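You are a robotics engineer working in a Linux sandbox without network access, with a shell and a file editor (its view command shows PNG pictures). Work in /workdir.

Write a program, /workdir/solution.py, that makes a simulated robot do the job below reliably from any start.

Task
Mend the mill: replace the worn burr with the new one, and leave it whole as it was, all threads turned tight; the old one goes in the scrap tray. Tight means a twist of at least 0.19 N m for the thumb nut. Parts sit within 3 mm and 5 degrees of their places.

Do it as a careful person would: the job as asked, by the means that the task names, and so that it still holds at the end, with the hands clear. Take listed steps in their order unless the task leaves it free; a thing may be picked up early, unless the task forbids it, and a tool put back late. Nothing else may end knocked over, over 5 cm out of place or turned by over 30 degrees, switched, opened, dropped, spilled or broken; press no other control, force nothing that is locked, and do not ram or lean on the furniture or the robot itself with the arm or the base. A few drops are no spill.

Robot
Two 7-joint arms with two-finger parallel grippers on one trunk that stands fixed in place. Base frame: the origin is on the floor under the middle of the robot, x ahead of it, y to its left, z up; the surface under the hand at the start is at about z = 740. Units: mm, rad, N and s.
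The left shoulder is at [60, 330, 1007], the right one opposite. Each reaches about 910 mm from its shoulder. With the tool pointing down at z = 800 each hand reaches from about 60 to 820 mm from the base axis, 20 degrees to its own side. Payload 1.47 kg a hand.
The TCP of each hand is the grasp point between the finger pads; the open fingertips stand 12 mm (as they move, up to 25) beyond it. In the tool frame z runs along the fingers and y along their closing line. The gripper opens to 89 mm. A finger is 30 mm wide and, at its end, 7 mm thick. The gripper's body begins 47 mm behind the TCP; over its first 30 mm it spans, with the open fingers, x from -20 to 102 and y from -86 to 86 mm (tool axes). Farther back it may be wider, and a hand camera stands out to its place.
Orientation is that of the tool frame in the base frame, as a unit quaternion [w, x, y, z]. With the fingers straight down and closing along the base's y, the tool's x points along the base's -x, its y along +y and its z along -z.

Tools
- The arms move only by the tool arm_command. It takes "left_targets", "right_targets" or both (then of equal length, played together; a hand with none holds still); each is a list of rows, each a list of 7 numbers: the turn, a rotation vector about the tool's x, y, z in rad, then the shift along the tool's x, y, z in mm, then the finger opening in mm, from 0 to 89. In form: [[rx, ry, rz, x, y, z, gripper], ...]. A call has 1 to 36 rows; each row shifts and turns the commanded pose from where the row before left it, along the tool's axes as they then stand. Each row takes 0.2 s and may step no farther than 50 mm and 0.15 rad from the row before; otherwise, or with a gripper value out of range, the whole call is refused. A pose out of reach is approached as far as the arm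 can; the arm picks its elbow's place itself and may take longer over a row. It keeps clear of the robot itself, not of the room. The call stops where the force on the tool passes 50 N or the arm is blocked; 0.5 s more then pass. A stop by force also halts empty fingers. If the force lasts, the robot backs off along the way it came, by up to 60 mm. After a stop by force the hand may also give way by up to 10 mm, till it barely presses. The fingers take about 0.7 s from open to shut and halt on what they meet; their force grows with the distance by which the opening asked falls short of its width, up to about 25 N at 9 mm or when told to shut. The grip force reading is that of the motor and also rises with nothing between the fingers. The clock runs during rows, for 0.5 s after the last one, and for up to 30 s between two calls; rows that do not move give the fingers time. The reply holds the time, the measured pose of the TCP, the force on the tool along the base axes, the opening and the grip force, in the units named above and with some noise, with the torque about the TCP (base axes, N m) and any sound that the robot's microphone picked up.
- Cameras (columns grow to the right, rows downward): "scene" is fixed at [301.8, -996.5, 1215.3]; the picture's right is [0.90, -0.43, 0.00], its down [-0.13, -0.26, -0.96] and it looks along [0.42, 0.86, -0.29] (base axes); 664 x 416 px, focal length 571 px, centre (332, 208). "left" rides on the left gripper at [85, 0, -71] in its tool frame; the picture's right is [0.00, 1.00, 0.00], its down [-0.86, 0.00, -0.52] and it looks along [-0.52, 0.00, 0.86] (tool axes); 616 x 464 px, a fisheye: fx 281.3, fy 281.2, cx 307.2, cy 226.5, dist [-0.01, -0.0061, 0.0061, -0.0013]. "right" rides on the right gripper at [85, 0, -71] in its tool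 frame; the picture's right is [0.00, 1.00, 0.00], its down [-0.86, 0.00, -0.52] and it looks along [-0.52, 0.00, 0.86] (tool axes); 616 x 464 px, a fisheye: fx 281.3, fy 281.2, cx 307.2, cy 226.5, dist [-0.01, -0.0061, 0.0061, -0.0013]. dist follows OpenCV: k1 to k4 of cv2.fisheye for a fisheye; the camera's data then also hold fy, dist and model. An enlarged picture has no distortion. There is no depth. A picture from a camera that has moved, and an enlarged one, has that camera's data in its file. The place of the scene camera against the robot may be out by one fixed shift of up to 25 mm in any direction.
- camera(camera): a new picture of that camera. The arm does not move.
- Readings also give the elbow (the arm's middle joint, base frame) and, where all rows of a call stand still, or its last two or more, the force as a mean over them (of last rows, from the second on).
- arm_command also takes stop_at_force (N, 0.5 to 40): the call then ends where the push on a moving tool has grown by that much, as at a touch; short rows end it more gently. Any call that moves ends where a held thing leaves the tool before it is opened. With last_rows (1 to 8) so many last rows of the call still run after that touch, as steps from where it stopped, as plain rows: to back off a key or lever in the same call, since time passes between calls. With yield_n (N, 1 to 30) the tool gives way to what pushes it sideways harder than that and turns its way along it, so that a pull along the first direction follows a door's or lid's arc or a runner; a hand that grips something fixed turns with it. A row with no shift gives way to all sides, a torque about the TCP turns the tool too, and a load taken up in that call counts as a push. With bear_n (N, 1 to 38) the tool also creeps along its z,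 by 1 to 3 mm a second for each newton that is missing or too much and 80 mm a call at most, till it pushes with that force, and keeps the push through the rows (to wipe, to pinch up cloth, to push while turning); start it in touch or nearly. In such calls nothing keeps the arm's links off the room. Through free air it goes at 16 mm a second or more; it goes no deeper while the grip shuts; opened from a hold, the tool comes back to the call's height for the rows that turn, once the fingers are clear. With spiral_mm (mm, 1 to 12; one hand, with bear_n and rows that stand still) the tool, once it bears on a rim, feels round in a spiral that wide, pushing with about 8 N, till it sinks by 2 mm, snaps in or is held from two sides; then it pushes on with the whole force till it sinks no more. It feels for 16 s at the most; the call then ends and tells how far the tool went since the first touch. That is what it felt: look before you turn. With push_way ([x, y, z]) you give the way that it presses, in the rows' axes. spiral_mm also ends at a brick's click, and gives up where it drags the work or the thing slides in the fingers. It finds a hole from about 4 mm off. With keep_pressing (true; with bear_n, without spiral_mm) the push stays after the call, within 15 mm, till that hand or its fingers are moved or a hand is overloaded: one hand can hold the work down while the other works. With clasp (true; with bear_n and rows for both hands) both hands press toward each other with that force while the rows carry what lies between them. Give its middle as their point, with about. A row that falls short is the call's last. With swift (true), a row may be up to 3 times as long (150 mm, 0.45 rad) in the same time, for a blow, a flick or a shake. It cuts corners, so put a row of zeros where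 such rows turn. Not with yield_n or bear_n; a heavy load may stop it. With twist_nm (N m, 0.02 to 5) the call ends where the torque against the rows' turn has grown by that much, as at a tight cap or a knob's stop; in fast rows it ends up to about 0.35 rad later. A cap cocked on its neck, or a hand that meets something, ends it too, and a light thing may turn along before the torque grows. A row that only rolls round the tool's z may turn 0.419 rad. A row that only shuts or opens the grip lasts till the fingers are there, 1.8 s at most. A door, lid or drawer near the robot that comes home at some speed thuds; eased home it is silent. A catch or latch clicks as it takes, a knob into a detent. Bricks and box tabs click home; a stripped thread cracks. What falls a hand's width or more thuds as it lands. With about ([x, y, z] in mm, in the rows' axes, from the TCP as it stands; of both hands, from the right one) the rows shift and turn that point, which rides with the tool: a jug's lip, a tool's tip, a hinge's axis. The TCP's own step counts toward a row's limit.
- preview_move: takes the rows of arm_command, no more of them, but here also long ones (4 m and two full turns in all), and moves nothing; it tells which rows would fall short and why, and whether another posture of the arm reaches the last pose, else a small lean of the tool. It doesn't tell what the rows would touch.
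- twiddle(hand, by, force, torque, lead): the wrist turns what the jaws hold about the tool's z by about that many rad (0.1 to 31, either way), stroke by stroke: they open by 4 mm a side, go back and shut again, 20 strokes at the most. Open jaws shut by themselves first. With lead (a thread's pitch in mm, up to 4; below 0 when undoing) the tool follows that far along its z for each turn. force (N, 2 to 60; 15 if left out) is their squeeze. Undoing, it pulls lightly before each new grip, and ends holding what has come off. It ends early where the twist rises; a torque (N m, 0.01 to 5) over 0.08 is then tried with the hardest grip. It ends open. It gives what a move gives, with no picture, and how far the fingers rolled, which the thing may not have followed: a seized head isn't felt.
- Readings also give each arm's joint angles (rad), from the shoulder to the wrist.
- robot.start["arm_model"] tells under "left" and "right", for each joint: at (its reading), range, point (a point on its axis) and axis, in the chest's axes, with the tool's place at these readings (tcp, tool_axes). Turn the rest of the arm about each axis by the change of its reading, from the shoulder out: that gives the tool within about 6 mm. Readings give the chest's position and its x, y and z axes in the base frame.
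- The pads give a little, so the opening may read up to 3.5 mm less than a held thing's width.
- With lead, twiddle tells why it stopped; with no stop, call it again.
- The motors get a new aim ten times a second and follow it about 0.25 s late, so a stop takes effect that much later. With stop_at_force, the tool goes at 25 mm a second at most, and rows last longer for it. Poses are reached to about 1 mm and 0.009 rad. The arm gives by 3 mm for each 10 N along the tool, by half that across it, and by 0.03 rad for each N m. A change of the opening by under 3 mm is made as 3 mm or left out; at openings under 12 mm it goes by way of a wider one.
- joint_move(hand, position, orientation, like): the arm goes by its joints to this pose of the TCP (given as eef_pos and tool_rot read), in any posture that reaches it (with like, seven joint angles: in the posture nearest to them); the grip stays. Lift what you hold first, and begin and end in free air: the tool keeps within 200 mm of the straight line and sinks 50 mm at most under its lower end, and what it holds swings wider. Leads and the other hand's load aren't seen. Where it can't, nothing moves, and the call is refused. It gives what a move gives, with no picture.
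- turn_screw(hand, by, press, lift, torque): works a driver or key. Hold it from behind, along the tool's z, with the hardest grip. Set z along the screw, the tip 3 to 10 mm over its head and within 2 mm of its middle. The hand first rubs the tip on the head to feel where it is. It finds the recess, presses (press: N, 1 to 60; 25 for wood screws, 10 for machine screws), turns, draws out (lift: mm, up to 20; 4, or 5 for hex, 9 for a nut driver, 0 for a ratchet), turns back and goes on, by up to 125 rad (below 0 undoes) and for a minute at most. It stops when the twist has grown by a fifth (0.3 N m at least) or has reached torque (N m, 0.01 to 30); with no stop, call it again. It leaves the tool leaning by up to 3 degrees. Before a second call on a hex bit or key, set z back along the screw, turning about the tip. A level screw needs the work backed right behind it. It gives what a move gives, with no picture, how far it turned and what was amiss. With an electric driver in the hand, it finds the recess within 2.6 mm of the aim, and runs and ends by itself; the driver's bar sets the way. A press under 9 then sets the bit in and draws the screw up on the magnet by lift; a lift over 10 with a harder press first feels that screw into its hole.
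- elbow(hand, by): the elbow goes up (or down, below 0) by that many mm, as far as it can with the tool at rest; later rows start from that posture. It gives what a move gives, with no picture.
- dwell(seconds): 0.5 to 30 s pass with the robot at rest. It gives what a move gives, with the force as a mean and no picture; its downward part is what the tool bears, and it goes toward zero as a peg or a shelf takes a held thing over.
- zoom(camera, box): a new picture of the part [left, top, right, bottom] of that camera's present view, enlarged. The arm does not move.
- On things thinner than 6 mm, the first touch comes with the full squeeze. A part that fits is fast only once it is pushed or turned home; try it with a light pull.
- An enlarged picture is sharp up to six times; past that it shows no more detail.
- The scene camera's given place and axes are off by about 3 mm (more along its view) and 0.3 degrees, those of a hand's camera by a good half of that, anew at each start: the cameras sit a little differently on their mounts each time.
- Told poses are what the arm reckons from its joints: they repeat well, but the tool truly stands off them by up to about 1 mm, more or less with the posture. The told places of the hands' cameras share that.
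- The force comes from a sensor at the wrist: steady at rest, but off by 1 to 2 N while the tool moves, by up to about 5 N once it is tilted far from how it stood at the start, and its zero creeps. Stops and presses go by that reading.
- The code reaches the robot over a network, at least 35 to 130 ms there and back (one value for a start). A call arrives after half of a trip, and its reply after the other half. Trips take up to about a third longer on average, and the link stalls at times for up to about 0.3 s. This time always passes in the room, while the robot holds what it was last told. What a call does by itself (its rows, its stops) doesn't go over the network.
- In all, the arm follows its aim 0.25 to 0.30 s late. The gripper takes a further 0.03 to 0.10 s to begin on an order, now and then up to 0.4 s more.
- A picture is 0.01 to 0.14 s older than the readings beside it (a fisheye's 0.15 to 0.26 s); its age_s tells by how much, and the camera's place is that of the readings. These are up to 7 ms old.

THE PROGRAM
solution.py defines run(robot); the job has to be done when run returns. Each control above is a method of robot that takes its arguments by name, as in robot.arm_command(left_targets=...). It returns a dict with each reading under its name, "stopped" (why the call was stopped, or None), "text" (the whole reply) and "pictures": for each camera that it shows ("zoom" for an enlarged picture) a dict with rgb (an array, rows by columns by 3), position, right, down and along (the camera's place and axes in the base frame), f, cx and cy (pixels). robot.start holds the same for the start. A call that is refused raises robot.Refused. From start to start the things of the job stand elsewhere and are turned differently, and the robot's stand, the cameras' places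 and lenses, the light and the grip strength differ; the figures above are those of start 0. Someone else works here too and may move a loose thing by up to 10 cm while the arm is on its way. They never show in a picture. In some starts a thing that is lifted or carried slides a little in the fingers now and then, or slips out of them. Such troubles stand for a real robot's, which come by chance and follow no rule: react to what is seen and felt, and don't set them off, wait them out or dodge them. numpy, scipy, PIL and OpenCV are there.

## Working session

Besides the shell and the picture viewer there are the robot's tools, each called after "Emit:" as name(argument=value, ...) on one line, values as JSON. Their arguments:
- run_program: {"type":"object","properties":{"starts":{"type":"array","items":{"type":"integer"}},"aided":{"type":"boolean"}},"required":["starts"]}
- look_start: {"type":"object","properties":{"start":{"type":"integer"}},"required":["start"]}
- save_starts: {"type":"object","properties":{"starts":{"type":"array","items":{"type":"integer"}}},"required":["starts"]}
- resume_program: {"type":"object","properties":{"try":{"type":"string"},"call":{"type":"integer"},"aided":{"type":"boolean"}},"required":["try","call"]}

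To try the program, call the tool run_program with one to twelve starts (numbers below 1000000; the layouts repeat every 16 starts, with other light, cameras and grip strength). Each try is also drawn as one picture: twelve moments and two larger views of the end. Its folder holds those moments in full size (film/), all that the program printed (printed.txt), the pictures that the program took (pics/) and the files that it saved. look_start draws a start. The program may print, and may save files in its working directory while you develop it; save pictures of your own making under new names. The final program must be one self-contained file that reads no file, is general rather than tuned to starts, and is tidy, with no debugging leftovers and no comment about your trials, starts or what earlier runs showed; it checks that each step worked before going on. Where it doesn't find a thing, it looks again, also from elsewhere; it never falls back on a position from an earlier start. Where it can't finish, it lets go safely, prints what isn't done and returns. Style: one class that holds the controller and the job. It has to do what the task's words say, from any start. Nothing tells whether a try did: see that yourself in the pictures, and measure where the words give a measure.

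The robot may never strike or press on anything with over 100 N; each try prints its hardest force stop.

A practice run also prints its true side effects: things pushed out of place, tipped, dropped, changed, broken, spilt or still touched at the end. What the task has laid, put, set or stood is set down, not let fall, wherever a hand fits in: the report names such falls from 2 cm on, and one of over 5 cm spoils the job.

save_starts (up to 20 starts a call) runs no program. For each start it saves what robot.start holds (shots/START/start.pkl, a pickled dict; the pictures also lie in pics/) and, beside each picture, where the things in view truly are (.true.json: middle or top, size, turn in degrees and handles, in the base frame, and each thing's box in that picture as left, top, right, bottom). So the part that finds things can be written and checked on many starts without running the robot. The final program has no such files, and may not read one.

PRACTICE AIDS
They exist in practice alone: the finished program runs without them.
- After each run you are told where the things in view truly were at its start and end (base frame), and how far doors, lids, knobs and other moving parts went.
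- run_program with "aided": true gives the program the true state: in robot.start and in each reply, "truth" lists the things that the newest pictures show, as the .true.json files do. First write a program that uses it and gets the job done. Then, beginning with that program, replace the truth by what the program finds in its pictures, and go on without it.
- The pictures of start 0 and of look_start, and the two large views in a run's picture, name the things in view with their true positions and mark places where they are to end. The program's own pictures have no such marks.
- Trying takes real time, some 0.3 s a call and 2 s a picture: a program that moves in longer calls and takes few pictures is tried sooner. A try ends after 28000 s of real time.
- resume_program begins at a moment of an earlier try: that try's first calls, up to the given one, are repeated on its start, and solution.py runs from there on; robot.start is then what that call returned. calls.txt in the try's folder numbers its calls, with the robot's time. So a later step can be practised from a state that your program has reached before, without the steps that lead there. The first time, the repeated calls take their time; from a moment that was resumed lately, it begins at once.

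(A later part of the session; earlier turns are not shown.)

```bash
cd /workdir && cat mk.sh && wc -l src/*.py && cat src/head.py
```

```text
#!/bin/bash
cd /workdir
if [ "$1" = final ]; then cat src/head.py src/job.py > solution.py; else cat src/head.py src/job.py dev/hook.py > solution.py; fi
python -c "import solution" && wc -l solution.py
  515 src/head.py
  613 src/job.py
 1128 total
"""Mends a hand mill: takes it apart, swaps the worn burr for the new one and builds it up again.

Poses are 4 x 4 matrices in the base frame (mm, rad). A part's pose lies at the middle of its foot, with z
along its bore. Parts are found, on the table and in the fingers, by fitting their edges to the hand cameras'
pictures. A LookupError means that a part is not where it should be, and the step is tried again;
a RuntimeError ends the job.
"""
from dataclasses import dataclass

import cv2
import numpy as np
from scipy.optimize import least_squares
from scipy.spatial.transform import Rotation

TABLE = 740.0
ABOVE_MILL = TABLE + 183
LOOKOUT = TABLE + 300
GRID = np.dstack([*np.mgrid[150:1050:5, -750:750:5], np.full((180, 300), TABLE)])
SIDE = {'left': 1, 'right': -1}
STROKE = 2.0                    # the wrist's roll to either side in turning the nut
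LEANS = np.radians([-20, 62])   # how far the hand can lean, toward its camera's side, close over the table
PITCH = 1.0                     # of the nut's thread
THREAD_START = 6.0              # the height over its seat at which the nut meets the thread
STACK = ('worn burr', 'hopper', 'crank', 'thumb nut')

# Colours as log(R/G) and log(G/B) against the table's, each with its tolerance.
BARE = (0.0, 0.0, 0.11, 0.15)
BRASS = (0.24, 0.88, 0.22, 0.40)
BROWN = (0.31, 0.12, 0.16, 0.22)
STEEL = (-0.04, -0.07, 0.16, 0.25)
RED = (0.68, -0.08, 0.27, 0.20)


@dataclass
class Part:
    """The shape and look of a thing, and how it is held."""
    colour: tuple
    posts: list                 # upright cylinders that enclose it: x, radius, height
    patch: list = ()            # points that show the colour
    rings: list = ()            # round edges seen from above: radius, height, half arc (below 0: far side), lobes
    lines: list = ()            # straight edges
    brim: tuple = (0, 0)        # radius and height of a top that hides the edges under it
    bodies: list = ()           # its round bodies: x, and the corners (radius, height) of a cut, anticlockwise
    spin: float = 0.0           # how far it can turn about its bore before it looks the same
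    seat: float = 0.0           # the height of its foot on the mill
    play: tuple = (0.5, 0.5, 8, 0, 0)       # how far it may shift and tilt there
    slack: tuple = (9, 1.5, 9, 0, 0.35)     # how far it may shift and tilt in the fingers
    pinch: tuple = (0, 0, 0)    # where the pads meet it
    depth: float = 0.0          # how far beyond the TCP that is
    roll: float = 0.0           # the hand's sideways lean
    heading: float = np.pi / 2  # the hand's usual yaw, toward its own side
    leans: tuple = (0,)         # the forward leans of the hand that the hold allows, in degrees
    gap: float = 48             # the opening on the way in
    width: tuple = (20, 28)     # the opening in a good hold
    rests: list = ()            # the turns in which it can lie after a fall, in degrees
    handle: tuple = (0, 0, 0)   # where the pads meet it then

    @property
    def extent(self):
        return max(x + radius for x, radius, _ in self.posts)


def cross(radius, height):
    return [(radius, 0, height), (-radius, 0, height), (0, radius, height), (0, -radius, height)]


BURR = dict(
    posts=[(0, 24, 46)], patch=[*cross(8, 46), (0, 0, 12)],
    rings=[(5.35, 46, 180), (10.15, 46, 180), (11, 45, 90), (23.6, 1.5, 85)],
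    bodies=[(0, [(5.35, 0), (22.5, 0), (23.6, 1.5), (12.5, 30), (11, 30), (11, 45.5), (5.35, 46)])],
    seat=65, play=(0.5, 0.5, 1, 0, 0), pinch=(0, 0, 39), depth=21, leans=(0, 10, 20, 30), gap=52, width=(17, 26),
    rests=[(0, 107, 0)], handle=(0, 0, 45))
ARM = dict(
    colour=BROWN, posts=[(0, 12, 14), (43, 20, 6), (86, 12, 38)], patch=[(86, 0, 14), (86, 0, 20), (86, 0, 26)],
    spin=np.pi, seat=143, pinch=(0, 0, 8))
ARM_EDGES = [((20, 7, 5.5), (72, 7, 5.5)), ((20, -7, 5.5), (72, -7, 5.5))]
PARTS = {
    'mill': Part(
        colour=BRASS, posts=[(0, 85, 10), (0, 62, 76), (0, 5, 169)], patch=cross(30, 119), pinch=(0, 0, 140),
        rings=[(46, 129, 180), (44.5, 129, 180), (44.5, 125.3, -70), (3.35, 174, 180), (12.2, 174, -100)]),
    'scrap tray': Part(colour=RED, posts=[(0, 85, 25)]),
    'thumb nut': Part(
        colour=BRASS, posts=[(0, 13, 17)], patch=cross(8, 15),
        rings=[(3.35, 17, 180), (12.12, 17, 180, 0.35), (12.6, 5.7, 70, 0.35)],
        bodies=[(0, [(3.35, 0), (8, 0), (8, 5), (12.7, 5.3), (12.7, 17), (3.35, 17)])],
        spin=0.3, seat=157, play=(0.5, 0.5, 12, 0, 0), pinch=(0, 0, 11), depth=16,
        rests=[(0, 47, 0), (0, 90, 0), (0, 180, 0)], handle=(0, 0, 11)),
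    'crank': Part(
        rings=[(4.9, 14, 125), (11.8, 14, 180), (11.8, 0.1, 70)], lines=[*ARM_EDGES, ((3.3, -2.8, 14), (3.3, 2.8, 14))],
        bodies=[(0, [(4.9, 0), (11.8, 0), (11.8, 14), (4.9, 14)]),
                (86, [(0, 6), (7, 6), (7.5, 13), (12, 24), (12, 33), (10.5, 36.5), (7, 38), (0, 38)])],
        play=(1.2, 1.2, 14, 0, 0.1), depth=18.5, rests=[(82, 0, 0), (-82, 0, 0)], handle=(86, 0, 27), **ARM),
    'crank arm': Part(lines=ARM_EDGES, play=(0, 0, 0, 0, 0), **ARM),
    'hopper': Part(
        colour=BRASS, posts=[(0, 46, 60)], patch=cross(30, 50), brim=(45.5, 60),
        rings=[(46, 60, 180), (44.5, 60, 180), (44.5, 56.3, -80), (46, 56, 60), (37, 8, 60), (37, 12, 90),
               (28, 14, 60)],
        bodies=[(0, [(25, 0), (29, 0), (29, 8), (37, 8), (37, 12), (28, 14), (46, 56), (46, 60), (44.5, 60)])],
        seat=69, play=(8, 8, 0, 0, 0), slack=(8, 8, 8, 0.2, 0.2), pinch=(0, 43, 58), depth=3,
        roll=np.radians(38), heading=np.radians(170), gap=26, width=(4, 13)),
    'worn burr': Part(colour=BROWN, **BURR),
    'new burr': Part(colour=STEEL, **BURR),
}


# Poses

inverse = np.linalg.inv
norm = np.linalg.norm


def frame(position=(0, 0, 0), turn=(0, 0, 0)):
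    pose = np.eye(4)
    pose[:3, :3] = Rotation.from_rotvec(turn).as_matrix()
    pose[:3, 3] = position
    return pose


DOWN = frame(turn=(0, np.pi, 0))
BACK = frame((0, 0, -55))


def standing(xy, z, yaw=0.0):
    return frame((xy[0], xy[1], z), (0, 0, yaw))


def raised(pose, by):
    return frame((0, 0, by)) @ pose


def at_height(pose, z):
    return raised(pose, z - pose[2, 3])


def carried(pose, points):
    return np.asarray(points, float) @ pose[:3, :3].T + pose[:3, 3]


def apart(pose, other):
    return norm((pose - other)[:2, 3])


def turn_of(pose):
    return Rotation.from_matrix(pose[:3, :3]).as_rotvec()


def yaw_of(pose):
    return np.arctan2(-pose[0, 1], pose[1, 1])


def lean_of(tool):
    """How far the fingers lean from straight down toward the camera's side."""
    return np.arctan2(tool[2, 0], -tool[2, 2])


def wrapped(angle):
    return (angle + np.pi) % (2 * np.pi) - np.pi


def tipped(place):
    return place[2, 2] < 0.94


def lying(place):
    return abs(place[2, 2]) < 0.94


def on_mill(place):
    return place[2, 3] > TABLE + 45


# Shapes

def circle(radius, height, angle):
    return np.stack(np.broadcast_arrays(radius * np.cos(angle), radius * np.sin(angle), height), -1)


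def line(start, end):
    """Points along a line, each with a close neighbour: shape (2, n, 3)."""
    run = np.subtract(end, start)
    shares = np.linspace(0, 1, int(4 + norm(run) / 4)) + [[0], [0.002]]
    return start + shares[..., None] * run


def skin(part):
    """Points all over a part."""
    angle = np.radians(np.arange(0, 360, 45))
    return np.vstack([circle(*corner, angle) + (x, 0, 0) for x, cut in part.bodies for corner in cut]
                     + [line(*ends)[0, ::4] for ends in part.lines])


def inside(part, points):
    """Which points lie within the round bodies of a part."""
    within = np.zeros(points.shape[:-1], bool)
    for x, cut in part.bodies:
        radius, z = np.hypot(points[..., 0] - x, points[..., 1]), points[..., 2]
        for (r0, z0), (r1, z1) in zip(cut, cut[1:] + cut[:1]):
            within ^= ((z0 > z) != (z1 > z)) & (radius + 0.1 < r0 + (r1 - r0) * (z - z0) / (z1 - z0 or 1))
    return within


def resting(part, place, floor=TABLE):
    return raised(place, floor - carried(place, skin(part))[:, 2].min())


def resting_poses(part, xy):
    """The poses, in steps of 30 degrees, in which a part may have come to rest with its handle over a point."""
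    for rest in [(0, 0, 0), *part.rests]:
        turned = frame(turn=np.radians(rest)) @ frame(np.negative(part.handle))
        for yaw in range(0, 360, 30 if lying(turned) or part.lines else 360):
            yield resting(part, standing(xy, 0, np.radians(yaw)) @ turned)


def level_axes(part, place):
    """Level axes at the point where a part is taken; a lying part's bore lies over their x."""
    *xy, z = carried(place, part.handle if tipped(place) else (0, 0, part.pinch[2]))
    return standing(xy, z, np.arctan2(place[1, 2], place[0, 2]) if lying(place) else yaw_of(place))


def hand_shape(opening):
    """Balls (x, y, z, radius) in the tool frame that stand for the fingers, the gripper's body and the wrist."""
    tips = [(x, side * (opening / 2 + 4), 20, 5) for x in (-10, 0, 10) for side in (-1, 1)]
    knuckles = [(0, side * (opening / 2 + 18), -30, 18) for side in (-1, 1)]
    body = [(x, y, z, 20) for z in (-67, -120, -180) for x in range(14 + z // 4, 100, 28) for y in (-50, -17, 17, 50)]
    return np.array(tips + knuckles + body + [(0, 0, -250, 55)], float)


def part_shape(part):
    return np.pad(skin(part), ((0, 0), (0, 1)))


def placed(pose, balls):
    return np.column_stack([carried(pose, balls[:, :3]), balls[:, 3]])


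def distances(balls, posts):
    """How far each ball lies beside, and how far above, each post (x, y, top, radius)."""
    beside = norm(balls[:, None, :2] - posts[:, :2], axis=-1) - balls[:, 3:] - posts[:, 3]
    return beside, balls[:, 2:3] - balls[:, 3:] - posts[:, 2]


def room(pose, balls, posts):
    return np.maximum(*distances(placed(pose, balls), posts)).min(initial=np.inf)


# Pictures

def camera_frame(picture):
    axes = Rotation.from_matrix(np.column_stack([picture['right'], picture['down'], picture['along']]))
    return frame(picture['position'], axes.as_rotvec())


def project(view, points):
    """The pixels at which a view shows these points."""
    x, y, z = np.moveaxis((points - view['pose'][:3, 3]) @ view['pose'][:3, :3], -1, 0)
    if view.get('model') == 'fisheye':
        radius = np.hypot(x, y)
        angle = np.arctan2(radius, z)
        scale = angle * np.polyval([*view['dist'][::-1], 1], angle ** 2) / np.maximum(radius, 1e-9)
    else:
        scale = 1 / np.maximum(z, 1e-3)
    return np.stack([view['cx'] + view['f'] * x * scale, view['cy'] + view.get('fy', view['f']) * y * scale], -1)


def sample(image, pixels):
    return cv2.remap(image, pixels.astype(np.float32), None, cv2.INTER_LINEAR)


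def tints(rgb):
    level = np.log(cv2.GaussianBlur(rgb, (0, 0), 1.2).astype(np.float32) + 6)
    return level[..., :2] - level[..., 1:]


def likeness(view, colour):
    """For each pixel, from 0 to 1, how well it has this colour."""
    off = (tints(view['rgb']) - view['table'] - colour[:2]) / colour[2:]
    return np.exp(-(off ** 2).sum(-1) ** 2).astype(np.float32)


def edge_field(view, blur):
    """The colour gradient as a doubled-angle vector with its strength, so that light and dark sides count alike."""
    image = cv2.GaussianBlur(np.log(view['rgb'].astype(np.float32) + 25), (0, 0), blur)
    gx, gy = cv2.Sobel(image, -1, 1, 0) * blur / 8, cv2.Sobel(image, -1, 0, 1) * blur / 8
    return np.dstack([(gx * gx - gy * gy).sum(2), (2 * gx * gy).sum(2), (gx * gx + gy * gy).sum(2)])


def across(field, normals):
    """The part of sampled edge strength that lies across these normals."""
    nx, ny = normals[..., 0], normals[..., 1]
    return field[..., 0] * (nx * nx - ny * ny) + field[..., 1] * 2 * nx * ny


def bare_cells(view):
    """The cells of the table's grid that a view shows bare."""
    pixels = project(view, GRID)
    plain = sample(edge_field(view, 1.2), pixels)[..., 2] < 0.03 ** 2
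    lit = sample(view['rgb'], pixels).max(-1) > 60
    return cv2.medianBlur(np.uint8(plain & lit & (sample(likeness(view, BARE), pixels) > 0.5)), 5)


def small_things(view, colour):
    """The places of small things of this colour that lie on the bare table or in the tray."""
    pixels, eye = project(view, GRID), view['pose'][:3, 3]
    ground = bare_cells(view) | (sample(likeness(view, RED), pixels) > 0.3)
    coloured = (sample(likeness(view, colour), pixels) > 0.3) & (1 - ground)
    count, labels = cv2.connectedComponents(cv2.morphologyEx(coloured, cv2.MORPH_CLOSE, np.ones((3, 3), np.uint8)))
    for blob in (np.uint8(labels == label) for label in range(1, count)):
        inner, outer = (cv2.dilate(blob, np.ones((size, size), np.uint8)) for size in (7, 13))
        if 8 < blob.sum() < 400 and ground[outer > inner].mean() > 0.4:
            shadow = GRID[blob > 0].mean(0)
            yield shadow + (eye - shadow) * 12 / (eye[2] - TABLE)


def top_edges(part, eye):
    """The round edges of an upright part that show from a point in its frame."""
    for radius, height, half, *lobe in part.rings:
        count = int(np.clip(np.sqrt(radius) * abs(half) / 18, 10, 48)) * (1 + len(lobe))
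        angle = np.arctan2(eye[1], eye[0]) + np.pi * (half < 0) + np.radians(half) * np.linspace(-1, 1, count + 1)
        angle = (angle[1:] + angle[:-1]) / 2 + [[0], [0.01]]
        yield circle(radius + sum(lobe) * np.cos(18 * angle), height, angle)


def side_edges(part, eye):
    """The sharp corners and the silhouette of a part's round bodies, from any point in its frame."""
    for x, cut in part.bodies:
        cut, toward, distance = np.array(cut, float), np.arctan2(eye[1], eye[0] - x), np.hypot(eye[1], eye[0] - x)
        runs = np.roll(cut, -1, 0) - cut
        normals = runs[:, ::-1] * [1, -1] / norm(runs, axis=1, keepdims=True)
        outward, needed = normals[:, 0] * distance, (normals * (cut - (0, eye[2]))).sum(1)
        for i, (radius, height) in enumerate(cut):
            angle = np.linspace(-np.pi, np.pi, int(8 * np.sqrt(radius)), endpoint=False)
            before, after = (outward[face] * np.cos(angle) > needed[face] for face in (i - 1, i))
            shown = (before != after) | before & (normals[i - 1] @ normals[i] < 0.6)
            yield circle(radius, height, toward + angle[shown] + [[0], [0.01]]) + (x, 0, 0)
            if abs(needed[i]) < outward[i] and runs[i, 1] > 3:
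                for angle in toward + np.arccos(needed[i] / outward[i]) * np.array([-1, 1]):
                    yield line(*(circle(*cut[i] + share * runs[i], angle) + (x, 0, 0) for share in (0.15, 0.85)))


def outline(part, pose, view):
    """Points on those edges of a part that the view can show, each with a close neighbour: shape (2, n, 3)."""
    eye = carried(inverse(pose), view['pose'][:3, 3])
    from_above = not tipped(pose) and eye[2] > np.hypot(*eye[:2]) / 2
    edges = top_edges if from_above else side_edges
    pairs = np.concatenate([*edges(part, eye), *(line(*ends) for ends in part.lines)], 1)
    points, rays = pairs[0], np.linspace(pairs[0], eye, 200)[1:]
    x, y, z = np.moveaxis(carried(inverse(view['tool']) @ pose, rays), -1, 0)
    y = abs(y) - view['opening'] / 2 - 1.5
    hidden = ((abs(x) < 13) & (z < 25) & (y > 0) & (y < 8 + (25 - z) / 2)).any(0)
    if from_above:
        radius, top = part.brim
        crossing = points + (eye - points) * (top - points[:, 2:]) / (eye[2] - points[:, 2:])
        hidden |= (points[:, 2] < top - 3.8) & (norm(crossing[:, :2], axis=1) < radius)
    else:
        hidden |= inside(part, rays).any(0)
    return pairs[:, ~hidden] if (~hidden).sum() > 20 else pairs


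def shifted(points, axes, moves):
    """Points given in some axes, in the base frame after each small move (shift and turn) in those axes."""
    turns = Rotation.from_rotvec(moves[:, 3:]).as_matrix().transpose(0, 2, 1)
    return carried(axes, points[..., None, :, :] @ turns + moves[:, None, :3])


def traced(view, pairs):
    """Pixels and picture normals of pairs of neighbouring edge points."""
    pixels, beside = project(view, pairs)
    normals = (beside - pixels)[..., ::-1] * [1, -1]
    return pixels, normals / (norm(normals, axis=-1, keepdims=True) + 1e-12)


def nearest_edges(field, pixels, normals, reach):
    """The strongest edge within reach of each pixel along its normal, and a weight for how clear it is."""
    steps = np.linspace(-reach, reach, 21)
    found = sample(field, pixels[:, None] + steps[:, None] * normals[:, None])
    strength = np.sqrt(np.maximum(0, across(found, normals[:, None])))
    before, here, after = strength[:, :-2], strength[:, 1:-1], strength[:, 2:]
    peaks = here * (here > before) * (here >= after)
    best = np.arange(len(pixels)), (peaks * np.exp(-(steps[1:-1] / reach) ** 2)).argmax(1)
    bend = np.minimum(before[best] - 2 * here[best] + after[best], -1e-9)
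    offset = steps[1:-1][best[1]] + reach / 10 * np.clip((before[best] - after[best]) / (2 * bend), -0.5, 0.5)
    return pixels + offset[:, None] * normals, peaks[best] ** 2 / (found[:, 1:-1, 2][best] + 0.02 ** 2)


def fit_part(view, part, pose, span, axes=None):
    """Searches round a pose, by the span of three shifts and three turns in level axes, for the best fit of a part.

    Gives that pose and its score: the share of the part's edges that show there, less if the colour is wrong.
    """
    span, axes = np.array(span, float), level_axes(part, pose) if axes is None else axes
    pairs, patch = (carried(inverse(axes) @ pose, points) for points in (outline(part, pose, view), part.patch))
    colour, random = likeness(view, part.colour), np.random.default_rng(0)
    scale = view['f'] / norm((axes - view['pose'])[:3, 3])
    fields = {blur: edge_field(view, max(0.9, blur * scale)) for blur in (1.4, 0.8, 0.4, 0.2)}
    probes = np.vstack([np.zeros(6), np.eye(6) * 1e-3])

    def score(moves, blur, every=1):
        pixels, normals = traced(view, shifted(pairs[:, ::every], axes, moves))
        found = sample(fields[blur], pixels)
        tint = sample(colour, project(view, shifted(patch, axes, moves))).mean(1)
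        return (across(found, normals) / (found[..., 2] + 0.025 ** 2)).mean(1) - np.maximum(0, 0.35 - tint)

    def settled(move, first):
        for blur, reach in ((0.8, 2.5), (0.4, 1.6), (0.4, 1.0), (0.2, 0.7), (0.2, 0.5), (0.2, 0.5))[first:]:
            pixels, normals = traced(view, shifted(pairs, axes, move + probes))
            found, weight = nearest_edges(fields[blur], pixels[0], normals[0], max(2.0, reach * scale))
            miss = ((pixels - found) * normals[0]).sum(-1)
            weight = weight / np.hypot(1, miss[0] / max(1.0, blur * scale))
            slopes = (miss[1:] - miss[0]).T * 1e3 * span * weight[:, None]
            step = np.linalg.solve(slopes.T @ slopes + 4 * np.eye(6), slopes.T @ (miss[0] * weight))
            move = np.clip(move - span * step, -span, span)
        return move

    moves = random.uniform(-1, 1, (int(6000 + 1.5 * span[0] * span[1]), 6)) * span
    scores = np.concatenate([score(some, 1.4, 2) for some in np.array_split(moves, len(moves) // 3000)])
    close = moves[:4000] * random.uniform(0, 1, (4000, 1)) ** np.array([1, 1, 1, 1, 1, 0])
    seeds = [np.zeros(6), *close[np.argsort(-score(close, 0.4, 2))[:3]]]
    moves = np.repeat(moves[np.argsort(-scores)[:100]], 40, 0)
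    moves = np.clip(moves + random.normal(size=moves.shape) * [1, 1, 1, 0.025, 0.025, 0.025], -span, span)
    moves[::2, 5] = random.uniform(-1, 1, len(moves) // 2) * span[5]
    moves = moves[np.argsort(-score(moves, 0.8, 2))]
    while len(moves) and len(seeds) < 22:
        seeds.append(moves[0])
        moves = moves[norm((moves - moves[0]) * [1, 1, 1, 30, 30, 30], axis=1) > 1.5]
    moves = np.array([settled(seed, first) for seed in seeds for first in (0, 3)])
    scores = (score(moves, 0.2) + score(moves, 0.4)) / 2
    move = moves[scores.argmax()]
    return axes @ frame(move[:3], move[3:]) @ inverse(axes) @ pose, scores.max()


def fit_at_rest(view, part, pose, span):
    """Fits a part that rests on the mill, or on the table within span of a pose."""
    play = part.play if on_mill(pose) else (span, span, 0, 0, 0.1 * lying(pose))
    return fit_part(view, part, pose, (*play, 0.27 if tipped(pose) else part.spin))


def best(fits):
    return max(fits, key=lambda fit: fit[1])


# Arms

def grip_on(part, lean=0.0):
    """The tool's pose in the frame of an upright part."""
    return frame(part.pinch) @ DOWN @ frame(turn=(part.roll, lean, 0)) @ frame((0, 0, -part.depth))


def grips(part, place):
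    """Tool poses that take a part. A tipped one is taken across its bore, with the fingertips just over the table."""
    axes = level_axes(part, place)
    x, y, z = axes[:3, 3]
    two_ways = lying(place) or part.lines
    for heading in yaw_of(axes) + np.array([0, np.pi]) if two_ways else np.radians(np.arange(0, 360, 10)):
        for lean in np.radians((-20, -10, 0, 15, 30) if tipped(place) else part.leans):
            if tipped(place):
                back = 25 + (TABLE + 2 + 15 * abs(np.sin(lean)) - z) / np.cos(lean)
                yield standing((x, y), z, heading) @ DOWN @ frame(turn=(0, lean, 0)) @ frame((0, 0, -back))
            else:
                yield standing((x, y), place[2, 3], heading) @ grip_on(part, lean)


def overlean(hold):
    """How much farther than it can the hand would have to lean to stand its load upright."""
    return lean_of(hold) - np.clip(lean_of(hold), *LEANS)


def from_shoulder(hand, pose):
    return pose[:3, 3] - (60, SIDE[hand] * 330, 1007)


def bearing(hand, pose):
    x, y, _ = from_shoulder(hand, pose)
    return np.arctan2(y, x)


def heading_of(tool):
    return yaw_of(tool @ DOWN)


def twist_of(hand, tool):
    """How far the hand is rolled from the middle of its wrist's range."""
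    return wrapped(heading_of(tool) - bearing(hand, tool) - np.pi)


def overreach(hand, tool):
    """By how much the arm is too short for a pose; below 0 it reaches."""
    offset, along = from_shoulder(hand, tool), tool[:3, 2]
    outward = np.cross((offset[1], -offset[0], 0), along)
    return norm(offset - 247 * along - 76 * outward / norm(outward)) - 638


def strain(hand, tool):
    """A cost for a pose that is too far, too near, across the trunk or at the end of the wrist's roll."""
    return (10 * max(0, overreach(hand, tool)) + 3 * max(0, 300 - norm(from_shoulder(hand, tool)[:2]))
            + 1500 * max(0, -SIDE[hand] * bearing(hand, tool) - 1.05)
            + 200 * max(0, abs(twist_of(hand, tool)) - 2) + 2000 * max(0, abs(twist_of(hand, tool)) - 2.4))


def within_reach(hand, tool):
    """The pose, drawn toward the shoulder as far as the arm needs."""
    while overreach(hand, tool) > 0:
        tool = frame(from_shoulder(hand, tool) * (-0.01, -0.01, 0)) @ tool
    return tool


def straight_way(hand, start, end, step):
    """Poses from start to end in a straight line, rolling the way round that the wrist allows."""
    swing = bearing(hand, end) + twist_of(hand, end) - bearing(hand, start) - twist_of(hand, start)
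    lean = turn_of(inverse(start) @ frame(turn=(0, 0, -swing)) @ end)
    count = int(max(norm((end - start)[:3, 3]) / step, (abs(swing) + norm(lean)) / 0.145)) + 1
    poses = []
    for share in np.linspace(0, 1, count + 1):
        poses.append(frame(turn=(0, 0, swing * share)) @ start @ frame(turn=lean * share))
        poses[-1][:3, 3] = (start + share * (end - start))[:3, 3]
    return poses
```

```bash
cd /workdir && sed -n 1,420p src/job.py
```

```text
class MillMender:
    """Controls both arms and does the job. The right hand works on the mill, the left one serves the scrap tray."""

    def __init__(self, robot):
        self.robot, self.reply, self.rested = robot, robot.start, False
        self.aim = {hand: self.pose(hand) for hand in SIDE}
        self.opening = dict.fromkeys(SIDE, 89.0)
        self.mount = {hand: inverse(self.aim[hand]) @ camera_frame(robot.start['pictures'][hand]) for hand in SIDE}
        self.lens = dict.fromkeys(SIDE, np.eye(4))
        self.table_tint = {}
        self.bare = np.zeros(GRID.shape[:2], bool)
        self.at = {}            # the pose of each known thing
        self.hand = 'right'     # the hand at work
        self.load = None        # the name of what it holds
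        self.hold = None        # its pose in the load's frame
        self.upset = False      # whether the part in question may have fallen
        self.missed = []        # the grips that did not get to it

    # Moving

    def call(self, control, **arguments):
        self.reply = getattr(self.robot, control)(**arguments)
        self.rested = control == 'dwell'

    def pose(self, hand=None):
        hand = hand or self.hand
        turn = Rotation.from_quat(np.roll(self.reply[hand + '_tool_rot'], -1))
        return frame(self.reply[hand + '_eef_pos'], turn.as_rotvec())

    def follow(self, steps, **options):
        """Moves the hand by steps given in its own axes; tells whether it got through them unstopped."""
        hand = self.hand
        rows = [np.round([*turn_of(step), *step[:3, 3], self.opening[hand]], 6).tolist() for step in steps]
        for first in range(0, len(rows), 36):
            self.call('arm_command', **{hand + '_targets': rows[first:first + 36]}, **options)
            if self.reply['stopped'] or 'bear_n' in options:
                self.aim[hand] = self.pose()
                return not self.reply['stopped']
        for step in steps:
            self.aim[hand] = self.aim[hand] @ step
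        return True

    def move(self, target, step=30, **options):
        way = straight_way(self.hand, self.aim[self.hand], target, step)
        free = self.follow([inverse(here) @ there for here, there in zip(way, way[1:])], **options)
        if not free and 'stop_at_force' in options:
            reached = self.pose()
            self.aim[self.hand] = min(straight_way(self.hand, way[0], target, 0.3),
                                      key=lambda pose: norm((pose - reached)[:3, 3]))
        return free

    def grip(self, opening):
        self.opening[self.hand] = opening
        self.follow([np.eye(4)])

    def roll(self, angle, opening, sink=0.0, **options):
        """Sets the opening, sinks a little and rolls round the tool's axis, clockwise for an angle above 0."""
        count = int(abs(angle) / 0.41) + 1
        self.opening[self.hand] = opening
        return self.follow([np.eye(4), frame((0, 0, sink))] + [frame(turn=(0, 0, angle / count))] * count, **options)

    def trim(self):
        """Draws the reckoned aim part of the way to the reading, which scatters round the true one."""
        off = inverse(self.aim[self.hand]) @ self.pose()
        share = 0.4 if norm(off[:3, 3]) < 3 else 1
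        self.aim[self.hand] = self.aim[self.hand] @ frame(off[:3, 3] * share, turn_of(off) * share)

    def travel(self, target, opening=None):
        """Goes up as far as the things on the way demand, across, and down to the target."""
        self.trim()
        hand, start, posts = self.hand, self.aim[self.hand], self.posts()
        opening = self.opening[hand] if opening is None else opening
        balls = hand_shape(max(opening, self.reply[hand + '_opening']))
        if self.load:
            balls = np.vstack([balls, placed(inverse(self.hold), part_shape(PARTS[self.load]))])
        height = TABLE
        for pose in straight_way(hand, start, target, 15):
            beside, above = distances(placed(pose, balls), np.vstack([posts, (0, 0, TABLE + 10, np.inf)]))
            height = max(height, pose[2, 3] + 12 - above[beside < 25].min())
        legs = [(at_height(start, height), 30)] * int(start[2, 3] < height - 1)
        legs += [(at_height(target, height), 40), (target, 25)] if target[2, 3] < height - 1 else [(target, 40)]
        for pose, step in legs:
            if not self.move(pose, step):
                self.check_load()
                raise LookupError(f'the {hand} hand was stopped on its way')
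            self.trim()
        off = inverse(target) @ self.pose()
        if norm(off[:3, 3]) > 6 or norm(turn_of(off)) > 0.08:
            raise LookupError(f'the {hand} hand fell short of its aim')
        if opening != self.opening[hand]:
            self.grip(opening)
        self.check_load()

    def home(self):
        return standing((520, SIDE[self.hand] * 400), LOOKOUT + 20, SIDE[self.hand] * np.pi / 2) @ DOWN

    def unfold(self):
        """Takes the empty hand home by its joints, elbow up and wrist in the middle of its range."""
        hand, home = self.hand, self.home()
        if self.pose()[2, 3] < LOOKOUT:
            self.move(within_reach(hand, at_height(self.aim[hand], LOOKOUT + 20)))
        like = [-SIDE[hand] * bearing(hand, home), 0.3, 0, 1.5, 0, 1.2, SIDE[hand] * twist_of(hand, home)]
        orientation = np.roll(Rotation.from_matrix(home[:3, :3]).as_quat(), 1)
        self.call('joint_move', hand=hand, position=home[:3, 3].tolist(), orientation=orientation.tolist(),
                  like=[float(angle) for angle in like])
        self.aim[hand] = self.pose()

    def use(self, hand):
        """Sends the hand at work home before the other one takes over, and unfolds an arm that has wound up."""
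        if hand != self.hand:
            self.travel(self.home())
            self.hand = hand
        joints = self.reply[hand + '_joint angles']
        if abs(joints[2]) > 1.2 or joints[5] < 0:
            self.unfold()

    # Seeing

    def look(self, centre=None, size=0.0):
        """A view from the hand's camera: the whole of it, or enlarged to this size (mm) round a point."""
        hand = self.hand
        if not self.rested:
            self.call('dwell', seconds=0.5)
        if centre is None:
            picture = self.robot.camera(camera=hand)['pictures'][hand]
        else:
            camera = dict(self.robot.start['pictures'][hand], pose=self.pose() @ self.mount[hand])
            half = np.clip(camera['f'] * size / norm(centre - camera['pose'][:3, 3]), 52, 200)
            middle = np.clip(project(camera, centre), half, np.array(camera['rgb'].shape[1::-1]) - half)
            box = [int(edge) for edge in (*middle - half, *middle + half)]
            picture = self.robot.zoom(camera=hand, box=box)['pictures']['zoom']
        return dict(picture, pose=camera_frame(picture) @ self.lens[hand], tool=self.pose(),
                    opening=self.reply[hand + '_opening'], table=self.table_tint.get(hand))

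    def map_table(self):
        """Gives the whole view and notes where the table shows bare; the first look also gives its colour."""
        view = self.look()
        if view['table'] is None:
            pixels = project(view, GRID[20:-10, 20:-20])
            lit = sample(view['rgb'], pixels).max(-1) > 60
            view['table'] = self.table_tint[self.hand] = np.median(sample(tints(view['rgb']), pixels)[lit], 0)
        self.bare |= cv2.morphologyEx(bare_cells(view), cv2.MORPH_OPEN, np.ones((11, 11), np.uint8)) > 0
        return view

    def posts(self, without=(), strange=False):
        """The known things as posts (x, y, top, radius); with strange, also all else that isn't bare table."""
        known = {name: [(*carried(pose, (x, 0, top)), radius) for x, radius, top in PARTS[name].posts]
                 for name, pose in self.at.items()}
        posts = [post for name in known if name not in (self.load, *without) for post in known[name]]
        if strange:
            cells = GRID[::4, ::4][~self.bare[::4, ::4]]
            cells = np.column_stack([cells[:, :2], np.full((len(cells), 2), (LOOKOUT, 0))])
            posts += list(cells[distances(cells, np.vstack(list(known.values())))[0].min(1) > 40])
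        return np.reshape(posts, (-1, 4))

    def taken(self, name, point):
        """Whether another known thing stands at a point of the table."""
        posts = self.posts(without=[name, 'scrap tray'])
        return (norm(posts[:, :2] - point[:2], axis=1) < 0.75 * posts[:, 3] + 5)[posts[:, 2] < TABLE + 80].any()

    def find(self, name, guess, span=8, enough=0.45):
        """The pose of a part that rests within span of a guess, or None. One that is upset may lie anyhow."""
        part = PARTS[name]
        anyhow = self.upset and part.rests and not on_mill(guess)
        view = self.look(level_axes(part, guess)[:3, 3] - (0, 0, part.pinch[2] * 0.3 * (not tipped(guess))),
                         span + part.extent + (30 if anyhow else 5))
        pose, score = fit_at_rest(view, part, guess, span)
        if anyhow:
            others = [fit_at_rest(view, part, other, 30) for other in resting_poses(part, carried(guess, part.handle))]
            pose, score = fit_at_rest(view, part, best([(pose, score), *others])[0], 3)
        if on_mill(guess):
            return pose if score > enough - 0.05 else None
        return pose if score > enough and (name == 'mill' or not self.taken(name, pose[:3, 3])) else None

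    def find_tray(self):
        view = self.look()
        red = sample(likeness(view, RED), project(view, GRID + (0, 0, 20))) > 0.5
        count, labels, stats, _ = cv2.connectedComponentsWithStats(np.uint8(red))
        if count < 2:
            return None
        cells = GRID[labels == 1 + stats[1:, cv2.CC_STAT_AREA].argmax()]
        middle, sides, _ = cv2.minAreaRect(np.float32(cells[:, :2]))
        return standing(middle, TABLE + 4) if min(sides) > 50 else None

    def find_around(self, name, guess):
        """The pose of a thing that stands upright within a hand's length of a guess, or None."""
        if name == 'scrap tray':
            return self.find_tray()
        part = PARTS[name]
        view = self.look(carried(guess, (0, 0, part.pinch[2] * 0.7)), 135 + part.extent)
        pose, score = fit_at_rest(view, part, guess, 130)
        return self.find(name, pose, 8, 0.55) if score > 0.35 else None

    def locate(self, name, near, hand):
        """Looks for a thing from above: near a pose, over whatever might be it, and over the whole table."""
        part, yaw = PARTS[name], yaw_of(near)
        tiles = [standing((x, y), TABLE, yaw) for x in (450, 650, 850) for y in range(-500, 501, 200)]
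        guesses = sorted(tiles, key=lambda tile: apart(tile, near) + 300 * (tile[1, 3] * SIDE[hand] < -150))
        guesses, sighted = [standing(near[:2, 3], TABLE, yaw), *guesses], []
        while guesses:
            guess = guesses.pop(0)
            lookout = {hand: standing(guess[:2, 3], LOOKOUT, SIDE[hand] * np.pi / 2) @ DOWN for hand in SIDE}
            self.use(min(SIDE, key=lambda other: strain(other, lookout[other]) + 1000 * (other != hand)))
            self.travel(within_reach(self.hand, lookout[self.hand]), 89 if self.upset else None)
            view = self.map_table()
            place = self.find_around(name, guess)
            for point in small_things(view, part.colour) if self.upset else ():
                spot = standing(point, TABLE, yaw)
                if place is not None or self.taken(name, point):
                    continue
                if apart(spot, guess) < 60:
                    place = self.find(name, spot @ frame(-np.array(part.handle) * (1, 1, 0)), 8, 0.55)
                elif all(apart(spot, other) > 40 for other in sighted):
                    guesses.insert(0, spot)
                    sighted.append(spot)
            if place is not None:
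                self.at[name] = place
                return place
        raise RuntimeError(f'the {name} is nowhere to be seen')

    def measure_mill(self):
        """Views the mill from several sides and solves for its axis and for the true seat of the hand's camera."""
        mill, rough, marks, low = PARTS['mill'], self.at['mill'], [], ABOVE_MILL + 30
        for z, twist in ((LOOKOUT, 1.0), (low, 1.8), (low, 0), (low, -1.8), (LOOKOUT, -1.8)):
            self.move(within_reach(self.hand, self.over_mill(z, twist)))
            view = self.look(carried(rough, mill.pinch), 0.45 * (z - TABLE - 75))
            pose, score = fit_part(view, mill, rough, (8, 8, 8, 0, 0, 0))
            pairs = outline(mill, pose, view)
            pixels, normals = traced(view, carried(pose, pairs))
            found, weight = nearest_edges(edge_field(view, 1.0), pixels, normals, 2.5)
            weight = weight / np.hypot(1, ((pixels - found) * normals).sum(1) / 0.7)
            marks += [(view, pairs[0], found, normals * weight[:, None])] * int(score > 0.5)
        if len(marks) < 4:
            raise RuntimeError('the mill could not be measured')

        def misses(guess):
            lens, place = frame(guess[:3], guess[3:6] / 1000), standing(guess[6:], TABLE, yaw_of(rough))
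            return np.concatenate([guess[:3] / 2, guess[3:6] / 3] + [
                ((project(dict(view, pose=view['pose'] @ lens), carried(place, points)) - found) * normals).sum(1)
                for view, points, found, normals in marks])

        solved = least_squares(misses, [0] * 6 + list(rough[:2, 3])).x
        self.lens[self.hand] = frame(solved[:3], solved[3:6] / 1000)
        self.at['mill'] = standing(solved[6:], TABLE, self.crank_yaw(standing(solved[6:], TABLE)))

    def crank_yaw(self, mill):
        """Where the crank points on the mill."""
        for twist in (1.0, -1.0, 0.0):
            self.travel(within_reach(self.hand, self.over_mill(LOOKOUT, twist)))
            arm = self.find('crank arm', raised(mill, PARTS['crank'].seat))
            if arm is not None:
                return yaw_of(arm)
        raise RuntimeError('the crank is not to be seen on the mill')

    def over_mill(self, z, twist):
        mill = self.at['mill']
        return standing(mill[:2, 3], z, bearing(self.hand, mill) + np.pi + twist) @ DOWN

    def seat(self, name):
        return raised(self.at['mill'], PARTS[name].seat)

    def in_tray(self, place):
        return apart(place, self.at['scrap tray']) < 55

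    # Holding

    def load_pose(self):
        return self.pose() @ inverse(self.hold)

    def check_load(self):
        """Raises if the opening shows that the load has left the fingers, and notes where to look for it."""
        name = self.load
        if name and not PARTS[name].width[0] < self.reply[self.hand + '_opening'] < PARTS[name].width[1]:
            place, self.load = self.load_pose(), None
            threaded = apart(place, self.at['mill']) < 10
            self.at[name] = standing(place[:2, 3], self.seat(name)[2, 3] if threaded else TABLE, yaw_of(place))
            raise LookupError(f'the {name} is not in the fingers')

    def inspect_hold(self):
        """Measures how the load sits in the fingers, also if it has swung round; tells whether it showed clearly."""
        part, guess, tool = PARTS[self.load], self.load_pose(), self.pose()
        pads = carried(tool, (0, 0, part.depth))
        axes = standing(pads, pads[2], heading_of(tool))
        view = self.look(carried(guess, skin(part)).mean(0) * 0.5 + pads * 0.5, 25 + min(part.extent, 46))
        span = (*part.slack, min(part.spin, 0.3))
        pose, score = fit_part(view, part, guess, span, axes)
        if score < 0.55:
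            swung = [axes @ frame(turn=(0, swing, 0)) @ inverse(axes) @ guess for swing in np.arange(-1.5, 1.6, 0.3)]
            pose, score = best([(pose, score + 0.05)] + [fit_part(view, part, one, span, axes) for one in swung])
        self.check_load()
        if score > 0.5:
            self.hold = inverse(pose) @ tool
        return score > 0.5

    def facing(self, xy, z, heading):
        """The pose in which the load stands at a point with the hand at this heading."""
        return standing(xy, z, heading - heading_of(self.hold))

    def nearest_to(self, goal):
        """The goal of the load, tilted as little as the hand's lean allows."""
        axes = standing(goal[:2, 3], goal[2, 3], heading_of(goal @ self.hold))
        tilted = axes @ frame(turn=(0, -overlean(self.hold), 0)) @ inverse(axes) @ goal
        return resting(PARTS[self.load], tilted, goal[2, 3])

    def plan_grip(self, name, place, hand):
        """The hand and its pose that take a part with room all round, and with the reach to lift and seat it."""
        part = PARTS[name]
        posts = self.posts(without=list(PARTS) if on_mill(place) else [name], strange=not on_mill(place))
        if name == 'thumb nut' and on_mill(place):
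            return hand, standing(place[:2, 3], place[2, 3], heading_of(self.over_mill(0, -STROKE))) @ grip_on(part)

        def cost(option):
            taker, tool = option
            hold, poses = inverse(place) @ tool, [tool]
            if taker == hand == 'right' and not tipped(place):
                yaw = yaw_of(self.seat(name)) if name in ('crank', 'hopper') else -part.heading - heading_of(hold)
                poses += [standing(self.at['mill'][:2, 3], ABOVE_MILL, yaw) @ hold]
            return (max(strain(taker, pose) for pose in poses) + 10 * max(0, overreach(taker, raised(tool, 100)))
                    + 2 * max(0, 20 - room(tool, hand_shape(part.gap), posts)) + 200 * (taker != hand)
                    + 10 * abs(wrapped(heading_of(tool) - SIDE[taker] * part.heading))
                    + 60 * abs(lean_of(hold)) + 300 * abs(overlean(hold))
                    + 300 * sum(norm((inverse(tool) @ other - np.eye(4)) * (1, 1, 1, 0.02)) < 0.6
                                for who, other in self.missed if who == taker))

        return min(((taker, tool) for taker in ([hand] if on_mill(place) else SIDE) for tool in grips(part, place)),
                   key=cost)

    def take(self, name, hand):
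        """Picks a part off the mill or the table, with this hand if it can, and lifts it clear."""
        part, place = PARTS[name], self.at[name]
        taker, tool = self.plan_grip(name, place, hand)
        self.use(taker)
        self.missed.append((taker, tool))
        self.travel(tool @ BACK, part.gap)
        seen = self.find(name, place, 12)
        if seen is None:
            self.at[name] = standing(place[:2, 3], TABLE, yaw_of(place))
            raise LookupError(f'the {name} is not where it was')
        if on_mill(seen) and name != 'hopper':
            seen = standing(self.at['mill'][:2, 3], seen[2, 3] if abs((seen - place)[2, 3]) > 4 else place[2, 3],
                            yaw_of(seen))
        self.missed.pop()
        self.at[name] = seen
        taker, tool = self.plan_grip(name, seen, hand)
        self.use(taker)
        self.missed.append((taker, tool))
        if norm(turn_of(inverse(tool) @ self.pose())) > 0.3:
            self.travel(tool @ BACK, part.gap)
        if not (self.move(tool @ BACK) and self.move(tool, 5, stop_at_force=6)):
            raise LookupError(f'the fingers touched something on their way to the {name}')
        self.missed.pop()
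        if name == 'thumb nut' and on_mill(seen):
            self.unscrew()
        self.grip(0)
        self.load, self.hold = name, inverse(seen) @ tool
        self.check_load()
        self.lift()

    def lift(self):
        """Draws the load straight up, off the spindle or a little off the table."""
        place = self.load_pose()
        rise = ABOVE_MILL - place[2, 3] if apart(place, self.at['mill']) < 10 else 15
        free = self.move(raised(self.aim[self.hand], rise), 5, stop_at_force=25)
        self.check_load()
        if not free:
            raise LookupError(f'the {self.load} did not lift freely')

    def line_up(self, goal, clear):
        """Brings the load this far above its goal and corrects for its seat in the fingers, if that shows."""
        lean = lean_of(self.hold)
        self.travel(raised(self.nearest_to(goal), clear) @ self.hold)
        shown = self.inspect_hold()
        if abs(wrapped(lean_of(self.hold) - lean)) > 0.4:
            raise LookupError(f'the {self.load} has swung round in the fingers')
        self.move(raised(self.nearest_to(goal), clear) @ self.hold, 10)
        return shown

    def lower(self, goal, force):
        """Lowers the load straight down till it touches; gives the height that is then left to its goal."""
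        lowest = (self.nearest_to(goal) @ self.hold)[2, 3]
        self.move(at_height(self.aim[self.hand], lowest - 4), 4, stop_at_force=force)
        self.check_load()
        return self.pose()[2, 3] - lowest

    def release(self, goal):
        """Opens, backs off along the fingers and gives the pose in which the part is then seen."""
        name, self.load = self.load, None
        self.at[name] = goal
        self.grip(PARTS[name].gap)
        self.move(self.aim[self.hand] @ BACK, 12)
        seen = self.find(name, goal)
        if seen is None:
            raise LookupError(f'the {name} is not where it was put')
        self.at[name] = seen
        if tipped(seen):
            raise LookupError(f'the {name} does not stand upright yet')
        return seen

    def set_down(self, goal, clear):
        self.line_up(goal, clear)
        if self.lower(goal, 3) > 12:
            self.bare &= norm((GRID - goal[:3, 3])[..., :2], axis=-1) > 40
            raise LookupError(f'something is in the way under the {self.load}')
        return self.release(goal)

    def recover(self):
        """Leaves the hand empty and in free air after a step has gone wrong."""
        self.upset = True
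        for _ in range(3):
            try:
                self.check_load()
                if self.load:
                    self.lift()
                    self.park()
            except LookupError as trouble:
                print(f'Setting down: {trouble}.')
        if self.load:
            self.move(at_height(self.aim[self.hand], TABLE + 10), 5, stop_at_force=4)
```

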